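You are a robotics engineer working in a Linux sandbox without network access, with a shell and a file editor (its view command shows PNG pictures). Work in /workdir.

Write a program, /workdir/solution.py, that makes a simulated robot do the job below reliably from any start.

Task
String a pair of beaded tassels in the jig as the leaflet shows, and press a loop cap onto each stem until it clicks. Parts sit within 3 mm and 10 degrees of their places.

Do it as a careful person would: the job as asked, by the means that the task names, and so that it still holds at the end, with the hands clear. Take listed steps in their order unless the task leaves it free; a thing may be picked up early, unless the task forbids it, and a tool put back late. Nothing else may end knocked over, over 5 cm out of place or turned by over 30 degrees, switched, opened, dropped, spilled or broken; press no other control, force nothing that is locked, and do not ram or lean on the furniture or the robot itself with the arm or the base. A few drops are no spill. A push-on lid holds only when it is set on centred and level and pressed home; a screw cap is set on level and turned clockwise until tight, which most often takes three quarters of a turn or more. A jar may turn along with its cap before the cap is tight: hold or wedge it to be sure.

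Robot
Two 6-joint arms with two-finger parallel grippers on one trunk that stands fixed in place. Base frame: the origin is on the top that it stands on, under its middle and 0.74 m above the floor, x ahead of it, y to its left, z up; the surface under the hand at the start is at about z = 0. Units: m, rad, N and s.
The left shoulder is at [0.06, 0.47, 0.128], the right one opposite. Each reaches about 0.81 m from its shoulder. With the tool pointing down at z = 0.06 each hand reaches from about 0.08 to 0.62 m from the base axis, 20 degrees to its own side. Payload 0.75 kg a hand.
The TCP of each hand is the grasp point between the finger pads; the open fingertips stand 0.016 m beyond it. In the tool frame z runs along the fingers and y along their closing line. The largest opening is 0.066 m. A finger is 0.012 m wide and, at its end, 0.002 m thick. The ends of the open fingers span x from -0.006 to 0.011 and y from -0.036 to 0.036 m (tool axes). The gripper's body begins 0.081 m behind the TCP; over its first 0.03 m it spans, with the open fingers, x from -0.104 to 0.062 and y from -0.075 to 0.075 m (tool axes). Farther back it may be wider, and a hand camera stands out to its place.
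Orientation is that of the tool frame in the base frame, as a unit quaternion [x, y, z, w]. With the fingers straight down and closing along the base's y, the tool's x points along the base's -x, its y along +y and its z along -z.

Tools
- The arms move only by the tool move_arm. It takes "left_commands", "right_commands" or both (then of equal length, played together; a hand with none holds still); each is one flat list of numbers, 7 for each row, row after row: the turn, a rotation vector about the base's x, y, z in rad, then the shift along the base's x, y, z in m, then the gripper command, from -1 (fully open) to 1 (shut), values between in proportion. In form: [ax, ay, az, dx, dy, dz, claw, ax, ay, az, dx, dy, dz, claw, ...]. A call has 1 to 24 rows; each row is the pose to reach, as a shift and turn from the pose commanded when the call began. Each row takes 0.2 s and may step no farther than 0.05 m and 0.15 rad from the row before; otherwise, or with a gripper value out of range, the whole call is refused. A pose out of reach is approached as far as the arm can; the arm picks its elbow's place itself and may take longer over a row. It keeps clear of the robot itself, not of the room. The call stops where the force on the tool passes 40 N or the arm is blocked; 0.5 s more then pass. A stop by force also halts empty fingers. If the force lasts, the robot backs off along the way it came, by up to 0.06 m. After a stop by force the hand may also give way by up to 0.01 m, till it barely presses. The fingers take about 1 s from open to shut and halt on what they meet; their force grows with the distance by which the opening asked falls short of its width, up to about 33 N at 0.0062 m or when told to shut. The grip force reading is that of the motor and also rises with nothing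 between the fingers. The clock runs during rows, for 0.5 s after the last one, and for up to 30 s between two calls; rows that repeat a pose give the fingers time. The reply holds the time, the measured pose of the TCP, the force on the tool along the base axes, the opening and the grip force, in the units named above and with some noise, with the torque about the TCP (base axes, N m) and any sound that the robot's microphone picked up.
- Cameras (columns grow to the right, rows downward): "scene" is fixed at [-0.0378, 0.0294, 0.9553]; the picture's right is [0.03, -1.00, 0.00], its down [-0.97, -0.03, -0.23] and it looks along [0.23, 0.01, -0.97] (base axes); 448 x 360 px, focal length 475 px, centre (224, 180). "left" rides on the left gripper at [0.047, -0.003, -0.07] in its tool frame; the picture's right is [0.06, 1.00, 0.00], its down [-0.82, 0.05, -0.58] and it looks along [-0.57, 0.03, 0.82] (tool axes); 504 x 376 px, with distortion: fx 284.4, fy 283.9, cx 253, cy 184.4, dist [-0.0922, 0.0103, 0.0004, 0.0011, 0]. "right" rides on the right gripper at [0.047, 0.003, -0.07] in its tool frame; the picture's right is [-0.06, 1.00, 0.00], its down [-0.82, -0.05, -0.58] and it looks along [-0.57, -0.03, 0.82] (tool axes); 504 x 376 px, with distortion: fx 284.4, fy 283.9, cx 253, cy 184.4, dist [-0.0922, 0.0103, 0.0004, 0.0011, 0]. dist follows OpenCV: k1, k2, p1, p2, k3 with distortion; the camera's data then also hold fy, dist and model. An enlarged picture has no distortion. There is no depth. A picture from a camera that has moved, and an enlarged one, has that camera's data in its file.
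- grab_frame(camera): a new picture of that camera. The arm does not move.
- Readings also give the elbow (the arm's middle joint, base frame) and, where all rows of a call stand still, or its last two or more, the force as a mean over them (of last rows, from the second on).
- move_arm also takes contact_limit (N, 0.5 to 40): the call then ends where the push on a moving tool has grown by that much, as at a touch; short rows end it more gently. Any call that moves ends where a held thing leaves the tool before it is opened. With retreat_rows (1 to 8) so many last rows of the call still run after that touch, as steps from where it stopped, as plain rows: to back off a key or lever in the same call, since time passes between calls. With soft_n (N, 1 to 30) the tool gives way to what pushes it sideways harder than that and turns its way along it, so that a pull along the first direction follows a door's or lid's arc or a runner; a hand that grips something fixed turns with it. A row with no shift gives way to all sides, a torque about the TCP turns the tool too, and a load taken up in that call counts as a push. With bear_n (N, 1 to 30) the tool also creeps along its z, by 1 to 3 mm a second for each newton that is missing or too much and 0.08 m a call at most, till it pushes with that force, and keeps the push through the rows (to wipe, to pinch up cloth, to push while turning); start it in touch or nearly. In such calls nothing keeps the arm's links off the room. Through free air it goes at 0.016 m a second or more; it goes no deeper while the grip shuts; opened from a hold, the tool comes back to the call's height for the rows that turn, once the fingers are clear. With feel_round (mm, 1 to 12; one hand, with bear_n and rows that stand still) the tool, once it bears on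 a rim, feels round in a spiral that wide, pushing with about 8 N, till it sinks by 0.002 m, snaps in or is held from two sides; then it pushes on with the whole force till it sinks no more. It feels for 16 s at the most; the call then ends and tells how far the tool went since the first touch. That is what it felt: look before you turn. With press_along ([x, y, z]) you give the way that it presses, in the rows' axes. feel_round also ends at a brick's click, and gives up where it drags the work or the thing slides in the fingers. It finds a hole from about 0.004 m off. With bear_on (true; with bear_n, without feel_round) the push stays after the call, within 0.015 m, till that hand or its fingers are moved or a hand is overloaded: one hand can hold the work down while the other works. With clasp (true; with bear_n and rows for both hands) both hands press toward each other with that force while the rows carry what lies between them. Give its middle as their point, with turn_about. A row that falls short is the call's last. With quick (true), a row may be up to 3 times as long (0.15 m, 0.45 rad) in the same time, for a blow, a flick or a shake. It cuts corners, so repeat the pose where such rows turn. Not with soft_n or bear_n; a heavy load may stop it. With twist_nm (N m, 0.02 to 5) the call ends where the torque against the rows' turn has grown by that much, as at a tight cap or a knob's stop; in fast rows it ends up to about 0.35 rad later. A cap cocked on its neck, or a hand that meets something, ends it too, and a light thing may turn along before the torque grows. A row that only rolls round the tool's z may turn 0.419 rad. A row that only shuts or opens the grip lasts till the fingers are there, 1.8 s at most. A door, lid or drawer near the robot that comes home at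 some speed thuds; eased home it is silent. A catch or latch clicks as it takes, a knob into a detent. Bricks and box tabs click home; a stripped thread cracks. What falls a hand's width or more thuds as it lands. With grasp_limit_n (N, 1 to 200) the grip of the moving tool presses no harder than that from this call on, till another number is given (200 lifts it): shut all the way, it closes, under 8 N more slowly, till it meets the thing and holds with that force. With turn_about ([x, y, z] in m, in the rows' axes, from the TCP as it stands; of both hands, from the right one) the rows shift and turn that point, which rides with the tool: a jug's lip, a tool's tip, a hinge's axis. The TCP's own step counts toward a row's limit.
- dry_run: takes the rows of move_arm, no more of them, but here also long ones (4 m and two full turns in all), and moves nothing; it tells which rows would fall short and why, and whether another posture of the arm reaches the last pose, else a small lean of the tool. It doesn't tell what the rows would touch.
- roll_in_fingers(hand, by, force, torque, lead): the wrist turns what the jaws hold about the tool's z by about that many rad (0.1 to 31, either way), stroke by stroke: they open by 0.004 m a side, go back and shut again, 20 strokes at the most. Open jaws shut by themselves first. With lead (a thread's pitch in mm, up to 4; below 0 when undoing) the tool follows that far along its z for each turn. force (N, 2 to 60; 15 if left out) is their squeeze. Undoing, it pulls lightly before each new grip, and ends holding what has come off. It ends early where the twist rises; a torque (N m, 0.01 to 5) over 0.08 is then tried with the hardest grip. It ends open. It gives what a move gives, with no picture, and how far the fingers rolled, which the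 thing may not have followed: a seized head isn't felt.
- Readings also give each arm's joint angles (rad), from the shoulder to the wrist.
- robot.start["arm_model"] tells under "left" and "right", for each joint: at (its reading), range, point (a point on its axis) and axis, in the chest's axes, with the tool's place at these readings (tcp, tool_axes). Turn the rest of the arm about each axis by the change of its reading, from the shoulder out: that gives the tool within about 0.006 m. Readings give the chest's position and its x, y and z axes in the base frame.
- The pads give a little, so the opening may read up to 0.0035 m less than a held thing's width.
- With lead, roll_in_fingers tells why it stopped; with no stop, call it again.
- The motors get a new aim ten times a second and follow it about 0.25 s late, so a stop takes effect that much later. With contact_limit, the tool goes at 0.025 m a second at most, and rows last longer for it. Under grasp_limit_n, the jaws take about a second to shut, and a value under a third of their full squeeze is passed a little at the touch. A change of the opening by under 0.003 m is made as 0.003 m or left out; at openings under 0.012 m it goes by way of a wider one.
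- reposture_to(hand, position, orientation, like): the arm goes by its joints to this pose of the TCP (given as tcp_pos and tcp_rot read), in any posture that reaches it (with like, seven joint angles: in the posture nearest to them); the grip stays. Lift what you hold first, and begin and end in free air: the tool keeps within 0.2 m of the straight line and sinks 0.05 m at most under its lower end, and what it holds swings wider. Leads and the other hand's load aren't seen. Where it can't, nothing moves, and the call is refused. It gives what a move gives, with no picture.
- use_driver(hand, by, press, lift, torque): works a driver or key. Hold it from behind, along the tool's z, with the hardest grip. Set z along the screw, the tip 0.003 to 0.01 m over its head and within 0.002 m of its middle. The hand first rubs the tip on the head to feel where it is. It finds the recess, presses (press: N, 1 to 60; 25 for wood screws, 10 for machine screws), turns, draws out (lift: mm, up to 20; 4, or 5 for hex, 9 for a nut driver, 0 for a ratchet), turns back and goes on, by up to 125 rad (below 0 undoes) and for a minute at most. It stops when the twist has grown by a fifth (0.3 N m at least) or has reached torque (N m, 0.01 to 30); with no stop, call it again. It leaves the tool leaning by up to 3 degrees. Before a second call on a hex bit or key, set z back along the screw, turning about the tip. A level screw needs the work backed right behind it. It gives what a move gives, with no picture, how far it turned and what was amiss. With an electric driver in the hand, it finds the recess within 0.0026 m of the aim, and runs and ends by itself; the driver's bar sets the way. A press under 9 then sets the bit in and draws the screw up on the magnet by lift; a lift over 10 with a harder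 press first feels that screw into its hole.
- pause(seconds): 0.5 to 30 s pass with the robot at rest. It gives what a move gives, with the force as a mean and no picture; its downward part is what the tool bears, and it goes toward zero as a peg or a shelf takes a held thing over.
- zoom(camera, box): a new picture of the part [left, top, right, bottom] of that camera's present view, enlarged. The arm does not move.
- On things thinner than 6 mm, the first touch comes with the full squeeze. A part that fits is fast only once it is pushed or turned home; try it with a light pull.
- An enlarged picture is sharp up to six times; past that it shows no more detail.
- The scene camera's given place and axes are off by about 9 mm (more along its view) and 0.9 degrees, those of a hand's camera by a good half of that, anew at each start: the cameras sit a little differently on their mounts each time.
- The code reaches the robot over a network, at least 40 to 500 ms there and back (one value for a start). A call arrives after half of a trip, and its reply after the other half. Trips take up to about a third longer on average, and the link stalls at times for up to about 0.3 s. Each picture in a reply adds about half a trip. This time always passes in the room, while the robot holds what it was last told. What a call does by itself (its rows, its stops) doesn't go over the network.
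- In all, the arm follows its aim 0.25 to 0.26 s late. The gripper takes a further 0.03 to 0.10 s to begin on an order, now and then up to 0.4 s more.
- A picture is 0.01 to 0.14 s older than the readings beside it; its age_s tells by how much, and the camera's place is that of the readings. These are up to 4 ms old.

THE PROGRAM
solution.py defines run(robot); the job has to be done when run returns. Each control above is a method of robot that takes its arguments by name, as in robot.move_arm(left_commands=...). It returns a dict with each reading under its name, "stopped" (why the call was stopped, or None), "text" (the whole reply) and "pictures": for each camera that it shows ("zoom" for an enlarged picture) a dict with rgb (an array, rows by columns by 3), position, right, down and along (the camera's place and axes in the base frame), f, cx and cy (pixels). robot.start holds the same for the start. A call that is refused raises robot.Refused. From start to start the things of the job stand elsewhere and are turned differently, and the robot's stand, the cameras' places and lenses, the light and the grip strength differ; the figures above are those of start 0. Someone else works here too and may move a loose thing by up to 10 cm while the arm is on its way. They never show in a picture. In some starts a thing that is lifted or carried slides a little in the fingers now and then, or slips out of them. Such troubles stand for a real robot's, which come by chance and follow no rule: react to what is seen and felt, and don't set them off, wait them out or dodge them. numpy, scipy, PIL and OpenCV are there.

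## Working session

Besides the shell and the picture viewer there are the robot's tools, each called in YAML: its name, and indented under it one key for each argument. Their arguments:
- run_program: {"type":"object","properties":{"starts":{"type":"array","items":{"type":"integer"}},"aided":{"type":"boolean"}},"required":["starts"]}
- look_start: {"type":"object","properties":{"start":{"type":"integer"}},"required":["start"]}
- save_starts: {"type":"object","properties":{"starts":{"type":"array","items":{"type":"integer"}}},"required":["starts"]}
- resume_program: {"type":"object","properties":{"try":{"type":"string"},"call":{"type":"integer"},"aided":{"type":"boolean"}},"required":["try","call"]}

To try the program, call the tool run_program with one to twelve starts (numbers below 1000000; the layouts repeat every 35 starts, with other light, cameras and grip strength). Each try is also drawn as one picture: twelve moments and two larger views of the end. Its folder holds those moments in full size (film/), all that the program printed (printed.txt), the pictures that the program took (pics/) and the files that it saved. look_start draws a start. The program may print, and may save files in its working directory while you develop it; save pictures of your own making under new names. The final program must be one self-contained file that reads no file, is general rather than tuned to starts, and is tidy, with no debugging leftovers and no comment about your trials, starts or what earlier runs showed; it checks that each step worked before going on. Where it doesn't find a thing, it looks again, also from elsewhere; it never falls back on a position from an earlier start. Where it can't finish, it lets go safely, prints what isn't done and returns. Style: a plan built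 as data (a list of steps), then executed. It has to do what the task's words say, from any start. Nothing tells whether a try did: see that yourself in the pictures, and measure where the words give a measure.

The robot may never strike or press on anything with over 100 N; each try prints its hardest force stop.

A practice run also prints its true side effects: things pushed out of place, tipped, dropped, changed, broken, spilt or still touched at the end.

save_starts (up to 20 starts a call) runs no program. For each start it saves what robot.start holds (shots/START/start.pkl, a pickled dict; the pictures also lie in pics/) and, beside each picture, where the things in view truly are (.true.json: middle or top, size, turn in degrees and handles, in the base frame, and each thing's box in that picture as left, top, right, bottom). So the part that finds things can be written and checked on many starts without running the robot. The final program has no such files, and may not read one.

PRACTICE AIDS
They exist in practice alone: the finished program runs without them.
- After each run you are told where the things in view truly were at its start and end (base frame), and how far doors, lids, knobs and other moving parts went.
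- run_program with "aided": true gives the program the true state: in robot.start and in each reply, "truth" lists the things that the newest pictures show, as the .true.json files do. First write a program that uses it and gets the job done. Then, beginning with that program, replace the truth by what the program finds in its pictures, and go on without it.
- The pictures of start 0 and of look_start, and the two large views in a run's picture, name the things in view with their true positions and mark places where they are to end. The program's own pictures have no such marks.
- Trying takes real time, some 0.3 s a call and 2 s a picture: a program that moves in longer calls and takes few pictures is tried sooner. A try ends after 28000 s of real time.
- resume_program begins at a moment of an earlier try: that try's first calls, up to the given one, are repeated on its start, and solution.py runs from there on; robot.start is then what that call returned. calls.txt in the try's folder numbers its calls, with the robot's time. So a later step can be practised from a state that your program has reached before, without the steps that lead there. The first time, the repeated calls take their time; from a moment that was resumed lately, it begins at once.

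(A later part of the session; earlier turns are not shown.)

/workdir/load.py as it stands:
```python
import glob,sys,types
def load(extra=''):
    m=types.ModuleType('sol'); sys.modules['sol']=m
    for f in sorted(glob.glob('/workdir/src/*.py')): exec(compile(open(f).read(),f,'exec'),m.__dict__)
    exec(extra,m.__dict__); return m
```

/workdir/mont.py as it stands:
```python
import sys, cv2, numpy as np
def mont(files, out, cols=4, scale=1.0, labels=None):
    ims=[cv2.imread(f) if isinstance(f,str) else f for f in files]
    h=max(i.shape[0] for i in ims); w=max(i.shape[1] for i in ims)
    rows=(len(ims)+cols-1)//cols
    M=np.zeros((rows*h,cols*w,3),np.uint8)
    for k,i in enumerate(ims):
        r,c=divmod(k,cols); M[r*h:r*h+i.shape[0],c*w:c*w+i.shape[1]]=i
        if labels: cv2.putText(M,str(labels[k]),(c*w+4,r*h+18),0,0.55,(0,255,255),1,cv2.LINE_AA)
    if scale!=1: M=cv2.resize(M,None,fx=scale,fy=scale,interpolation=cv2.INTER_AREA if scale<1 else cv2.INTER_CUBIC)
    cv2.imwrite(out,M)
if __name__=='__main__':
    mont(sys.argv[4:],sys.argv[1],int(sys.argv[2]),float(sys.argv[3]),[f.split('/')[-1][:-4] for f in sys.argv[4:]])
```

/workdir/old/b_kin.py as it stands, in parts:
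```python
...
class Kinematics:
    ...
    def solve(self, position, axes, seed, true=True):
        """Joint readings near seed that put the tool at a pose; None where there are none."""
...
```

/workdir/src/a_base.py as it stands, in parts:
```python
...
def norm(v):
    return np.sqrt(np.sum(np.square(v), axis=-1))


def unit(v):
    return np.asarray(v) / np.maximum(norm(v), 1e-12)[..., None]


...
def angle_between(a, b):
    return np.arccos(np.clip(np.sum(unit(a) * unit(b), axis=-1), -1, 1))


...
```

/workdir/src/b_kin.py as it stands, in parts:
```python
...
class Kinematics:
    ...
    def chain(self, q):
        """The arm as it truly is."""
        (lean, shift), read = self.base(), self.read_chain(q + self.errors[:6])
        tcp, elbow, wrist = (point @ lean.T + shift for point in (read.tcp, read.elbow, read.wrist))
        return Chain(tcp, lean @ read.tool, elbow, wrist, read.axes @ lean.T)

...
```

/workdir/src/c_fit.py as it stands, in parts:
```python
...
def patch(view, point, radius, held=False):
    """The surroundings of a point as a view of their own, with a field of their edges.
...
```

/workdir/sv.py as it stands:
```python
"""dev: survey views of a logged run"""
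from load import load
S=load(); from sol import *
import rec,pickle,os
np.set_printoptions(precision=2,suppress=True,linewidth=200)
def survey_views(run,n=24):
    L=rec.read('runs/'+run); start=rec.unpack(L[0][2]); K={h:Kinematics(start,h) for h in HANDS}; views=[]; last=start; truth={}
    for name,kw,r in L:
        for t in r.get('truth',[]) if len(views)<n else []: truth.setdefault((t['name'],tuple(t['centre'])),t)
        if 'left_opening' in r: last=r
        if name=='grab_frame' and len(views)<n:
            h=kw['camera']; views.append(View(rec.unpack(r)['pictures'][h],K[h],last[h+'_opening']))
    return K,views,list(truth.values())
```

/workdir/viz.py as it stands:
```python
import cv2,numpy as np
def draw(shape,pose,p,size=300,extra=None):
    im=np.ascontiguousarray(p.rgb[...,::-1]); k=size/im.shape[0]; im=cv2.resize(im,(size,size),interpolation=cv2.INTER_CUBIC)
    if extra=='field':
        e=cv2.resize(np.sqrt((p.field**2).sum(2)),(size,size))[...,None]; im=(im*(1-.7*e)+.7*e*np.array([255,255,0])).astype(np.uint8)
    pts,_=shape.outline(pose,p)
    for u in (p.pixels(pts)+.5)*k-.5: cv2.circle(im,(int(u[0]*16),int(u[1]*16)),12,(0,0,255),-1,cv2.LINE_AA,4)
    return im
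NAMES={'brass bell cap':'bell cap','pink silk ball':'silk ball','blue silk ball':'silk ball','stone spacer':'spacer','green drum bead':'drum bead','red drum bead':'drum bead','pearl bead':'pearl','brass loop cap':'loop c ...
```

View /workdir/tmp/m.png

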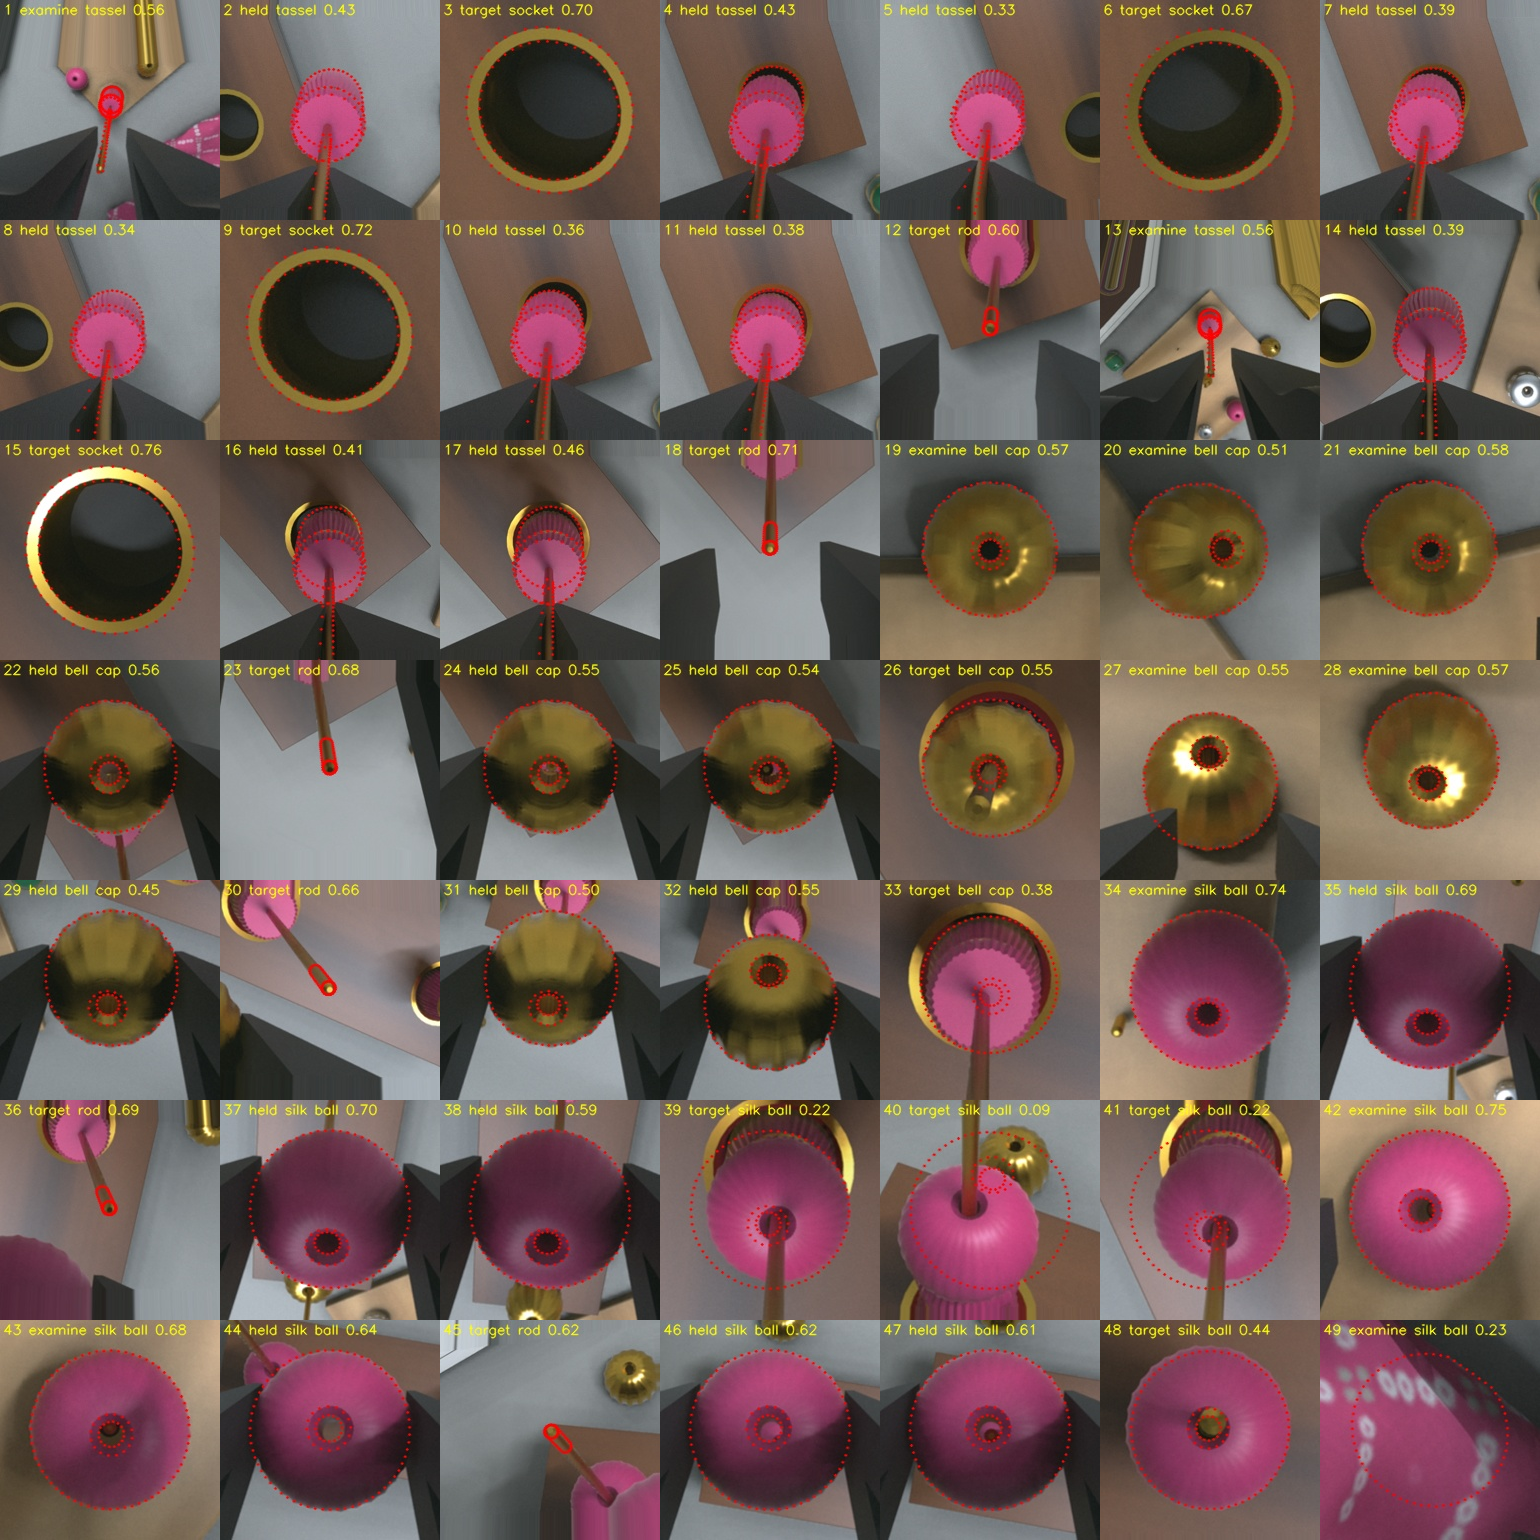

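```bash
cd /workdir && grep -n "STEP set the stone spacer in place 0" runs/015_start1/dev.txt; awk '/STEP set the stone spacer in place 0/{f=1} f' runs/015_start1/dev.txt | grep -v " pick \|stock\| shut " | cut -d' ' -f4- | cut -c1-150 | head -150; ls runs/015_start1/d*.jpg | wc -l
```

```text
186:[908 1703s 2711r] STEP set the stone spacer in place 0
220:[950 1794s 2820r] STEP set the stone spacer in place 0
STEP set the stone spacer in place 0
examine stone spacer #71 0.62 at [122.1 295.4   4.9] moved [-0.2 -1.2  0.7]  tilt 0 [('stone', 0, 0, 0, 0)] {'stone': 42, 'pearl': 16} 1 
grasp miss [-0.  -1.2  0.4] cost 2.6 jaws 30 tilt 0 pitch 0 spot [ 4.   0.  12.5]
held stone spacer #72 0.66 at [ 1.3  0.2 14.1] moved [-0.5 -0.9  0.6] turned 1 pitch 1 roll -0 
target rod #73 0.64 at [267.5  61.9 177.9] moved [-1.2 -0.6 -0.1]  tilt 1 
held stone spacer #74 0.58 at [ 1.4  0.2 14. ] moved [ 0.   0.  -0.1] turned 0 pitch 1 roll 0 
hover miss [-0.7 -0.1 -0.8] F [2.4, -4.4, 1.9] op 17.2  
down miss [-0.2  0.1  0.9] F [3.8, -8.9, 4.6] op 17.2  
held stone spacer #75 0.54 at [ 1.2  0.2 14.2] moved [-0.1  0.   0.2] turned 1 pitch 1 roll -0 
down miss [-1.6 -0.8  1. ] F [3.7, -8.5, 4.0] op 17.2  
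down miss [-0.9  1.3  0.1] F [1.0, -1.5, 5.1] op 17.2  
target stone spacer #76 0.39 at [268.5  64.5 119.2] moved [1.  2.6 0.1]  tilt 2 
done [('silk', 2, 0, 88, 0), ('stone', 2, 0, 127, 0), ('silk', 1, 0, 111, 0)]
STEP set the drum bead in place 0
examine drum bead #77 0.78 at [275.6 147.2   9.1] moved [-1.5 -0.7 -0.4]  tilt 1 [('drum', 1, -1, 2, 0)] {'drum ': 72} 1 
grasp miss [-0.8  0.2 -0.2] cost 1.2 jaws 32 tilt 4 pitch 5 spot [ 4.   0.  10.5]
held drum bead #78 0.70 at [3.5 0.1 8.8] moved [-0.   0.3 -0.6] turned 1 pitch 5 roll -0 
target rod #79 0.61 at [267.1  62.4 178. ] moved [-0.4  0.5 -0. ]  tilt 0 
held drum bead #80 0.72 at [3.5 0.1 8.9] moved [-0.   0.1  0. ] turned 0 pitch 5 roll -0 
hover miss [0.4 0.1 0.6] F [-6.0, 10.7, -5.8] op 18.7  
down miss [-0.2  0.5 -2.7] F [4.0, -7.6, 2.7] op 18.7  
held drum bead #81 0.70 at [3.4 0.1 8.8] moved [-0.1 -0.  -0.1] turned 1 pitch 6 roll -0 
down miss [ 0.   0.9 -0.7] F [5.5, -11.6, 2.7] op 18.7  
down miss [-0.5  1.7  0.8] F [1.2, -2.2, 4.4] op 18.7  
target drum bead #82 0.56 at [268.9  63.7 134.9] moved [1.8 1.3 0.3]  tilt 3 
done [('stone', 2, 0, 127, 0), ('drum', 1, 0, 142, 0), ('silk', 1, 0, 111, 0)]
STEP set the drum bead in place 1
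STEP set the stone spacer in place 1
STEP set the stone spacer in place 0
examine stone spacer #83 0.57 at [348.  174.1   8.9] moved [1.5 0.1 0.8]  tilt 35 [('stone', 0, -1, -1, 35)] {'stone': 38, 'pearl': 11} 1 
examine stone spacer #84 0.61 at [346.9 174.9   7.8] moved [-1.1  0.9 -1.1]  tilt 34 [('stone', 1, -1, 0, 35)] {'stone': 77, 'pearl': 11} 2 
examine stone spacer #85 0.58 at [348.1 174.    8.3] moved [ 1.2 -0.9  0.5]  tilt 35 [('stone', -1, -1, 0, 35)] {'stone': 44} 3 
grasp miss [-0.6  0.2 -0.7] cost 2.1 jaws 30 tilt 5 pitch 40 spot [ 4.   0.  10.5]
held stone spacer #86 0.67 at [ 2.6  0.  10.7] moved [-1.5  1.1  0.2] turned 4 pitch 38 roll 3 
target rod #87 0.71 at [268.7  62.7 178. ] moved [ 1.6  0.3 -0. ]  tilt 1 
held stone spacer #88 0.57 at [ 2.6  0.1 10.6] moved [-0.   0.  -0.1] turned 1 pitch 40 roll 3 
hover miss [-0.5  0.1 -0.8] F [-0.3, -1.2, 3.8] op 17.2  
down miss [-0.1  0.1 -0.9] F [-0.4, -0.6, 3.8] op 17.2  
held stone spacer #89 0.60 at [ 2.6  0.1 10.4] moved [ 0.   0.  -0.1] turned 1 pitch 40 roll 3 
down miss [-0.6  0.3 -0.2] F [1.3, -1.3, 4.5] op 17.2  
down miss [-1.1 -0.1  1.6] F [-0.1, -1.2, 5.3] op 17.2  
target stone spacer #90 0.46 at [270.1  62.  150.7] moved [ 1.4 -0.6  0.6]  tilt 3 
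done [('drum', 1, 0, 142, 0), ('stone', 2, 0, 157, 0), ('silk', 1, 0, 110, 0)]
STEP set the pearl in place 0
examine pearl #91 0.68 at [ 73.2 269.1   6.9] moved [-0.4  0.2 -0.4]  tilt 0 [('pearl', 1, -1, 0, 0)] {'stone': 20, 'pearl': 39} 1 
grasp miss [-0.1 -0.4 -0. ] cost 1.7 jaws 28 tilt 0 pitch 0 spot [ 4.   0.  12.5]
held pearl #92 0.54 at [ 3.7  0.5 13.5] moved [-1.  -0.7  1. ] turned 1 pitch 0 roll -1 
target rod #93 0.67 at [267.1  62.8 178. ] moved [-1.6  0.1  0. ]  tilt 2 
held pearl #94 0.57 at [ 3.9  0.3 13.5] moved [ 0.2 -0.2 -0.1] turned 1 pitch -1 roll -0 
hover miss [-0.2  0.3  0.1] F [-2.9, 5.0, -5.3] op 15.8  
down miss [-0.6  0.1  0.9] F [1.7, -4.9, 4.7] op 15.8  
held pearl #95 0.57 at [ 3.9  0.2 13.4] moved [ 0.1 -0.1 -0.1] turned 0 pitch -1 roll -0 
down miss [-0.2  0.3  0.2] F [3.2, -6.2, 3.6] op 15.8  
target pearl #96 0.45 at [268.8  62.4 162. ] moved [ 1.7 -0.4  0.4]  tilt 3 
done [('stone', 2, 0, 157, 0), ('pearl', 1, 0, 169, 0), ('silk', 1, 0, 110, 0)]
STEP set the pearl in place 1
STEP set the loop cap on 1
STEP turn the loop and press the cap home 1
STEP set the loop cap on 0
examine loop cap #97 0.57 at [197.4 153.1   5.2] moved [-0.2  0.2  0.7]  tilt 90 [('loop', -3, -4, 2, 90)] {'bell ': 2, 'loop ': 31} 1 
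examine loop cap #98 0.75 at [197.9 153.7   4.9] moved [ 0.4  0.6 -0.3]  tilt 90 [('loop', -3, -4, 2, 90)] {'bell ': -6, 'loop ': 77} 2 
examine bell cap #99 0.52 at [330.4  33.1   8.3] moved [ 3.8 -0.7  1.3]  tilt 2 [('bell', 1, -2, 0, 0)] {'bell ': 26, 'loop ': -5} 1 
examine loop cap #100 0.61 at [ 257.9 -174.9   15.3] moved [ 0.2  0.6 -1.5]  tilt 0 [] {'bell ': -2, 'loop ': 30} 1 
examine loop cap #101 0.56 at [ 257.6 -176.5   15. ] moved [-0.3 -1.6 -0.3]  tilt 3 [] {'loop ': 32} 2 
grasp miss [-0.   0.4 -0.6] cost 2.3 jaws 24 tilt 12 pitch 15 spot [ 4.   0.  12.5]
held loop cap #102 0.55 at [ 3.6 -0.3 11.4] moved [-0.8  0.2 -0.1] turned 0 pitch 15 roll 0 
target rod #103 0.67 at [269.2  60.6 178. ] moved [ 2.  -2.2  0. ]  tilt 1 
held loop cap #104 0.56 at [ 3.8 -0.2 11.3] moved [ 0.2  0.1 -0.1] turned 2 pitch 14 roll -0 
hover miss [ 0.6 -0.1  0.1] F [-3.2, -10.9, -3.8] op 12.3  
down miss [-0.9 -0.3  6.4] F [3.4, 8.5, 4.6] op 12.3  
held loop cap #105 0.57 at [ 3.9 -0.2 11.2] moved [ 0.1 -0.  -0.1] turned 0 pitch 14 roll 0 
target rod #106 0.50 at [269.2  60.5 178. ] moved [-0. -0.  0.]  tilt 1 
held loop cap #107 0.62 at [ 4.1 -0.2 11.1] moved [ 0.2  0.1 -0.1] turned 1 pitch 13 roll -0 
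hover miss [0.3 0.1 1.2] F [-5.9, -20.6, -8.5] op 12.3  
down miss [ 0.  -0.9  6.7] F [7.1, 20.3, 10.8] op 12.3  
held loop cap #108 0.59 at [ 4.1 -0.1 11. ] moved [ 0.1  0.  -0.1] turned 0 pitch 13 roll -0 
target rod #109 0.54 at [269.1  60.6 178. ] moved [-0.1  0.1  0. ]  tilt 1 
held loop cap #110 0.59 at [ 4.1 -0.1 11.1] moved [-0.   0.   0.1] turned 0 pitch 13 roll -0 
hover miss [-0.5  0.1  0. ] F [-7.0, -21.0, -9.7] op 12.3  
down miss [-1.1 -1.7  6.7] F [6.7, 20.7, 9.7] op 12.3  
held loop cap #111 0.57 at [ 3.9 -0.1 11.2] moved [-0.2  0.   0.2] turned 1 pitch 14 roll -0 
target rod #112 0.68 at [269.2  60.3 178. ] moved [ 0.2 -0.3  0. ]  tilt 1 
held loop cap #113 0.55 at [ 3.7 -0.2 11.3] moved [-0.2 -0.1  0.1] turned 1 pitch 15 roll 0 
hover miss [-0.5 -0.2 -0.1] F [-5.7, -18.1, -8.7] op 12.3  
down miss [-0.6 -0.7  6.8] F [6.8, 21.7, 8.5] op 12.3  
TROUBLE the loop cap has not got to its place
put down loop cap [319.3 -40.2  10.4]
examine loop cap #114 0.68 at [197.8 153.9   5.2] moved [0.3 1.1 0.2]  tilt 89 [('loop', -3, -5, 2, 90)] {'bell ': -2, 'loop ': 39} 1 
examine loop cap #115 0.66 at [198.2 153.5   5.2] moved [ 0.3 -0.4 -0. ]  tilt 88 [('loop', -4, -4, 2, 90)] {'bell ': -4, 'loop ': 77} 2 
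examine loop cap #116 0.59 at [197.7 153.    5. ] moved [-0.4 -0.4 -0.2]  tilt 89 [('loop', -3, -4, 2, 90)] {'loop ': 42} 3 
examine bell cap #117 0.55 at [330.7  33.1   8.3] moved [4.3 0.  0.7]  tilt 2 [('bell', 1, -2, 0, 0)] {'bell ': 26, 'loop ': -2} 1 
examine loop cap #118 0.47 at [319.6 -38.8   5.8] moved [-1.1  1.2 -0.4]  tilt 5 [] {'bell ': -6, 'loop ': 20} 1 
grasp miss [ 1.2 -1.8  1.5] cost 2.3 jaws 24 tilt 1 pitch 5 spot [ 4.   0.  12.5]
held loop cap #119 0.23 at [ 4.1  0.9 12.5] moved [ 1.2 -1.5 -1.7] turned 48 pitch 53 roll -0 
TROUBLE the loop cap does not lie in the fingers as it should
put down loop cap [160.   80.9   9.3]
examine loop cap #120 0.47 at [160.4  78.    5.5] moved [ 0.4 -3.  -3.7]  tilt 4 [] {'loop ': 20} 1 
grasp miss [ 0.2  0.7 -0.5] cost 2.1 jaws 24 tilt 1 pitch 5 spot [ 4.   0.  12.5]
held loop cap #121 0.46 at [5.3 0.1 8.8] moved [ 1.1  1.2 -1.6] turned 3 pitch 3 roll 1 
target rod #122 0.69 at [267.4  62.2 178. ] moved [-1.9  1.9  0. ]  tilt 1 
held loop cap #123 0.49 at [5.5 0.2 8.6] moved [ 0.1  0.1 -0.2] turned 0 pitch 3 roll 0 
hover miss [-0.1 -0.2  0.3] F [7.0, -14.8, 3.4] op 12.1  
down miss [ 1.  -0.9  6.4] F [4.9, -10.0, 9.8] op 12.1  
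held loop cap #124 0.52 at [5.4 0.2 8.3] moved [-0.  -0.1 -0.3] turned 2 pitch 4 roll -0 
target rod #125 0.51 at [267.5  61.9 178. ] moved [ 0.2 -0.3 -0. ]  tilt 1 
held loop cap #126 0.48 at [5.5 0.2 8.3] moved [ 0.1 -0.  -0. ] turned 0 pitch 4 roll -0 
hover miss [0.7 0.  0.8] F [7.6, -14.0, 3.6] op 12.1  
down miss [ 0.2 -0.6  6.6] F [4.3, -9.1, 12.7] op 12.1  
held loop cap #127 0.49 at [5.4 0.2 8.1] moved [-0.1  0.  -0.3] turned 2 pitch 6 roll -1 
target rod #128 0.62 at [267.5  62.  178. ] moved [-0.   0.1  0. ]  tilt 0 
held loop cap #129 0.47 at [5.6 0.1 7.9] moved [ 0.1 -0.  -0.2] turned 1 pitch 7 roll -0 
hover miss [-0.2 -0.2 -0.7] F [0.6, -2.5, 3.4] op 12.1  
down miss [ 0.2 -1.8  6.3] F [3.9, -7.9, 15.2] op 12.1  
held loop cap #130 0.45 at [5.1 0.1 7.6] moved [-0.4 -0.1 -0.3] turned 6 pitch 12 roll 0 
target rod #131 0.65 at [267.6  61.9 178. ] moved [ 0.1 -0.1 -0. ]  tilt 1 
held loop cap #132 0.49 at [5.8 0.1 7.2] moved [ 0.6  0.  -0.3] turned 3 pitch 9 roll -0 
hover miss [ 0.  -0.4 -1.2] F [1.4, -2.7, 3.7] op 12.1  
down miss [-0.  -0.4  6.8] F [7.0, -9.8, 8.9] op 12.1  
TROUBLE the loop cap has not got to its place
put down loop cap [159.7  80.   11.8]
examine loop cap #133 0.69 at [197.9 153.8   4.8] moved [0.1 1.1 0.5]  tilt 89 [('loop', -4, -5, 2, 90)] {'bell ': 0, 'loop ': 40} 1 
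examine loop cap #134 0.60 at [198.  153.4   5.1] moved [ 0.1 -0.5  0.2]  tilt 88 [('loop', -4, -4, 2, 90)] {'bell ': -8, 'loop ': 77} 2 
examine loop cap #135 0.62 at [197.9 153.1   5.2] moved [-0.1 -0.3  0.1]  tilt 90 [('loop', -4, -4, 2, 90)] {'loop ': 36} 3 
grasp miss [ 0.2  1.  -0.3] cost 7.3 jaws 24 tilt 20 pitch 70 spot [ 4.   0.  12.5]
held loop cap #136 0.55 at [ 4.8 -0.1 10.8] moved [-0.   0.8 -1. ] turned 1 pitch 70 roll -1 
target rod #137 0.31 at [268.3  58.  178. ] moved [ 0.8 -3.9  0. ]  tilt 1 
held loop cap #138 0.54 at [ 5.   0.1 10.4] moved [ 0.2  0.2 -0.4] turned 0 pitch 69 roll -1 
target rod #139 0.61 at [267.8  62.  178. ] moved [ 0.2  0.2 -0. ]  tilt 1 
held loop cap #140 0.57 at [ 5.2  0.2 10.1] moved [ 0.2  0.1 -0.3] turned 1 pitch 68 roll -1 
hover miss [ 0.1 -0.2 -0.9] F [-4.6, 4.4, 0.2] op 12.1  
down miss [ 0.9 -1.4  6.8] F [1.5, -0.8, 7.9] op 12.1  
held loop cap #141 0.58 at [ 5.2  0.2 10. ] moved [ 0.   0.  -0.1] turned 0 pitch 68 roll -1 
target rod #142 0.46 at [267.7  61.6 178. ] moved [-0.1 -0.4  0. ]  tilt 0 
held loop cap #143 0.58 at [ 5.1  0.2 10.2] moved [-0.1  0.   0.2] turned 0 pitch 68 roll -1 
hover miss [ 0.  -0.7 -0.9] F [0.3, -1.7, 3.3] op 12.1  
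down miss [ 0.1 -1.3  6.8] F [-1.3, 1.7, 8.7] op 12.1  
held loop cap #144 0.56 at [ 5.1  0.2 10.1] moved [ 0.   0.  -0.1] turned 0 pitch 69 roll -0 
target rod #145 0.54 at [268.2  61.4 178.1] moved [ 0.5 -0.2  0.1]  tilt 1 
held loop cap #146 0.56 at [ 5.1  0.2 10.2] moved [-0.  -0.   0.1] turned 0 pitch 68 roll -0 
hover miss [-0.1 -0.3 -1.5] F [1.3, -0.2, 2.8] op 12.1  
down miss [ 0.5 -1.8  6.9] F [0.8, -0.3, 8.3] op 12.1  
TROUBLE the loop cap has not got to its place
put down loop cap [139.6 141.1  11.9]
examine loop cap #147 0.53 at [147.1 141.3   6. ] moved [ 0.6  0.7 -2.2]  tilt 1 [('loop', 0, -1, 6, 0)] {'bell ': -2, 'loop ': 25} 1 
examine loop cap #148 0.48 at [147.1 141.2   6.2] moved [-0.  -0.1  0.2]  tilt 1 [('loop', 0, -1, 6, 0)] {'loop ': 25} 2 
grasp miss [-0.6  0.1 -0.5] cost 1.8 jaws 24 tilt 1 pitch 0 spot [ 4.   0.  12.5]
held loop cap #149 0.47 at [ 2.5  0.2 11.2] moved [-2.1  1.7 -0.8] turned 1 pitch 0 roll 1 
target rod #150 0.47 at [268.6  63.  178. ] moved [0.4 1.6 0. ]  tilt 1 
held loop cap #151 0.49 at [ 2.7  0.2 11.1] moved [ 0.1  0.1 -0.1] turned 0 pitch 1 roll 0 
hover miss [-0.4 -0.1  0.5] F [0.4, -1.8, 2.8] op 12.3  
161
```

```bash
cd /workdir && grep -A12 "STEP set the loop cap on 0" runs/015_start1/dev.txt | cut -c1-120; cat > vw.py <<'E'
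from sv import *
def read_views(run):
    import glob
    f=open(glob.glob(f'runs/{run}*')[0]+'/views.pkl','rb'); out=[]
    while True:
        try: n,tag,nm,ft,v,g,T,off=pickle.load(f)
        except EOFError: return out
        v.rgb=cv2.imdecode(v.rgb,1); out.append((n,tag,nm,Fit(*ft),v,Pose(*g[:2]),T,off))
E
cat > t_tip.py <<'E'
from vw import *
import sys
V=read_views(sys.argv[1]); G={}
for n,tag,nm,f,v,g,T,off in V:
    if nm=='rod' and f.score>.55: G.setdefault((v.kinematics.shoulder[1]>0,round(f.position[0]/.03)),[]).append((n,f.position,v.position))
for k,g in G.items():
    P=np.array([x[1] for x in g]); C=np.array([x[2] for x in g]); r=unit(P-C); O=np.eye(3)-r[:,:,None]*r[:,None]
    p=np.linalg.solve(O.sum(0)+1e-6*np.eye(3),(O@P[...,None]).sum(0)[:,0]+1e-6*P[0]); print(k,p*1e3)
    for x,ri in zip(g,r): print('  ',x[0],(ri[:2]/ri[2]).round(2),((x[1]-p)*1e3)[:2].round(1),((x[1]+ri*(p[2]-x[1][2])/ri[2]-p)*1e3)[:2].round(1))
for n,tag,nm,f,v,g,T,off in V:
    if tag=='held' and n<100:
        tcp,tool=v.kinematics.chain(v.q)[:2]; p=tcp+tool@f.position+(tool@f.axes[:,2]*.051 if nm=='tassel' else 0); ax=tool@f.axes[:,2]
        print(n,nm,(p*1e3).round(1),round(angle_between(ax,UP)/DEG),[(t['name'][-6:],((np.array(t['centre'])+off-p)*1e3).round(1).tolist(),t['tilt']) for t in T if norm(np.array(t['centre'])+off-p)<.012 or 'pink tassel' in t['name'] and norm((np.array(t['centre'])+off-p)[:2])<.012 and nm=='bell cap'])
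E
python3 t_tip.py 015 | cut -c1-150
```

```text
[997 1873s 2930r] STEP set the loop cap on 0
[997 1873s 2930r] pick loop cap [197.6 152.9   4.5] known False left direct False cost inf
[999 1876s 2936r] examine loop cap #97 0.57 at [197.4 153.1   5.2] moved [-0.2  0.2  0.7]  tilt 90 [('loop', -3, -4, 2, 
[999 1876s 2936r] pick loop cap [197.5 153.1   5.2] known False left direct True cost 10.5
[1001 1882s 2947r] examine loop cap #98 0.75 at [197.9 153.7   4.9] moved [ 0.4  0.6 -0.3]  tilt 90 [('loop', -3, -4, 2,
[1001 1882s 2948r] pick loop cap [197.9 153.7   4.9] known True left direct False cost inf
[1001 1882s 2948r] pick loop cap [326.6  33.8   7. ] known False left direct True cost 1.8
[1003 1894s 2960r] examine bell cap #99 0.52 at [330.4  33.1   8.3] moved [ 3.8 -0.7  1.3]  tilt 2 [('bell', 1, -2, 0, 0
[1003 1894s 2960r] pick loop cap [ 257.7 -175.5   16.8] known False left direct True cost 4.9
[1005 1902s 2971r] examine loop cap #100 0.61 at [ 257.9 -174.9   15.3] moved [ 0.2  0.6 -1.5]  tilt 0 [] {'bell ': -2, 
[1005 1902s 2971r] pick loop cap [ 257.9 -174.9   15.3] known True right direct True cost 6.3
[1009 1917s 2985r] examine loop cap #101 0.56 at [ 257.6 -176.5   15. ] moved [-0.3 -1.6 -0.3]  tilt 3 [] {'loop ': 32} 
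[1009 1917s 2986r] pick loop cap [ 257.6 -176.5   15. ] known True right direct True cost 2.3
(np.True_, 9) [268.12  62.42 176.39]
   12 [-0.22 -0.13] [-0.7 -0.3] [-0.3 -0.1]
   30 [0.34 0.19] [1.  0.4] [0.4 0.1]
   36 [0.02 0.31] [0.1 1.2] [0.1 0.7]
   45 [-0.33 -0.08] [0.5 0.1] [1.1 0.2]
   73 [-0.31 -0.25] [-0.6 -0.5] [-0.2 -0.1]
   79 [-0.37  0.08] [-1. -0.] [-0.4 -0.2]
   87 [-0.42  0.27] [0.6 0.2] [ 1.2 -0.2]
   93 [-0.28  0.22] [-1.   0.4] [-0.5  0. ]
   122 [-0.31 -0.03] [-0.8 -0.2] [-0.2 -0.1]
   128 [-0.34 -0.03] [-0.6 -0.4] [-0.  -0.3]
   131 [ 0.02 -0.34] [-0.5 -0.5] [-0.6  0. ]
   139 [0.01 0.22] [-0.3 -0.4] [-0.3 -0.7]
   154 [0.27 0.24] [0.4 0.8] [-0.   0.4]
   160 [0.27 0.22] [0.4 0.8] [0.  0.4]
(np.False_, 7) [211.63 -22.59 176.93]
   18 [0.34 0.09] [0.3 0.1] [-0.  0.]
   23 [0.35 0.23] [0.4 0.2] [ 0. -0.]
(np.False_, 9) [269.22  60.43 178.28]
   103 [ 0.3  -0.11] [-0.   0.1] [0.  0.1]
   112 [-0.26  0.09] [ 0.  -0.1] [-0.  -0.1]
2 tassel [226.3  90.2 131.3] 1 [('tassel', [-1.1, -0.8, 5.7], 2)]
4 tassel [268.9  61.9 134. ] 4 [('tassel', [-1.7, -1.4, 4.0], 1)]
5 tassel [275.5  11.  132.3] 6 [('tassel', [-1.2, -0.6, 4.7], 6)]
7 tassel [268.2  62.2 134.4] 3 [('tassel', [-1.0, -0.8, 4.6], 1)]
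8 tassel [225.8  91.  135.7] 4 [('tassel', [-1.6, 0.4, 4.3], 5)]
10 tassel [268.4  62.4 130.4] 0 [('tassel', [-0.2, 0.0, 3.6], 1)]
11 tassel [267.3  61.8 113.2] 1 [('tassel', [-1.0, -0.4, 2.8], 1)]
14 tassel [229.6 -58.9 132.8] 1 [('tassel', [-0.3, 2.3, 4.2], 1)]
16 tassel [213.1 -24.7 133.4] 1 [('tassel', [0.2, 2.1, 2.6], 1)]
17 tassel [212.7 -23.  114.3] 0 [('tassel', [0.6, 1.4, 2.7], 2)]
22 bell cap [238.6  -5.  184.2] 1 [('ll cap', [-1.3, 1.4, -1.2], 2)]
24 bell cap [212.4 -22.2 195.8] 0 [('tassel', [-2.2, 1.6, -99.8], 0), ('ll cap', [-1.2, 1.6, -0.8], 1)]
25 bell cap [212.8 -24.2 176.7] 0 [('tassel', [-1.5, 2.6, -80.7], 1), ('ll cap', [-1.5, 1.6, -0.7], 1)]
29 bell cap [266.6  91.5 187.6] 2 [('ll cap', [-1.4, -1.1, -0.6], 3)]
31 bell cap [273.1  62.2 195.3] 1 [('tassel', [-4.9, -0.8, -99.3], 0), ('ll cap', [-0.9, -0.8, -1.3], 5)]
32 bell cap [276.6  61.2 181.9] 41 [('tassel', [-9.3, 0.2, -85.9], 0), ('ll cap', [-2.3, -0.8, -0.9], 46)]
35 silk ball [248.3  58.9 195.4] 1 [('k ball', [-0.1, -1.5, 0.6], 1)]
37 silk ball [271.1  64.9 198. ] 0 [('k ball', [0.2, -1.5, -0.0], 0)]
38 silk ball [268.3  65.7 179.7] 0 [('k ball', [-0.0, -2.3, 0.3], 1)]
44 silk ball [235.3  52.8 205.1] 1 [('k ball', [-0.7, -0.2, 0.9], 1)]
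46 silk ball [271.8  63.9 197.8] 0 [('k ball', [-1.2, -0.2, 1.2], 0)]
47 silk ball [269.9  62.3 182. ] 0 [('k ball', [-1.4, -0.6, 1.0], 1)]
72 stone spacer [259.3  80.8 177. ] 2 [('spacer', [0.2, -0.3, 1.0], 1)]
74 stone spacer [268.9  62.  191.8] 0 [('spacer', [0.7, -0.5, 0.2], 1)]
75 stone spacer [268.   61.6 173.5] 1 [('spacer', [0.5, -0.1, 0.5], 1)]
78 drum bead [259.4  87.9 197.2] 1 [('m bead', [0.1, -0.4, 1.8], 1)]
80 drum bead [268.1  63.2 198.5] 0 [('m bead', [0.4, -0.7, 1.5], 1)]
81 drum bead [267.2  62.4 177. ] 1 [('m bead', [0.4, -0.9, 2.0], 1)]
86 stone spacer [243.6  80.1 191.6] 3 [('spacer', [-1.1, -0.6, 0.4], 1)]
88 stone spacer [272.5  63.9 191.1] 2 [('spacer', [-0.9, -0.4, -0.1], 3)]
89 stone spacer [270.4  62.8 173.1] 1 [('spacer', [-0.9, -0.3, -0.1], 3)]
92 pearl [282.7  80.7 179.7] 2 [('l bead', [0.9, -1.2, 1.3], 1)]
94 pearl [265.6  60.5 194.2] 1 [('l bead', [1.0, -1.0, 1.8], 0)]
95 pearl [266.4  62.9 176.1] 0 [('l bead', [1.1, -0.5, 1.9], 1)]
```

```bash
cd /workdir && cat > t_ov.py <<'E'
from vw import *
from viz import draw
from mont import mont
import sys
V={x[0]:x for x in read_views(sys.argv[1])}; ims=[]
for i in map(int,sys.argv[2:]):
    n,tag,nm,f,v,g,T,off=V[i]; sh={'rod':rod(.012),'socket':SOCKET,'loop cap':LOOPED_CAP}.get(nm) or KINDS[nm].shape
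    p=patch(v,f.position,.03 if nm=='tassel' else sh.extent+2*MM,held=tag=='held'); p.rgb=(255*(p.rgb/255.)**.6).astype(np.uint8)
    ims.append(draw(sh,f,p,380))
mont(ims,'tmp/m.png',4,labels=sys.argv[2:])
E
python3 t_ov.py 015 27 28 99 26 29 31 32 22 2 4 14 17
```

```text
(no output)
```

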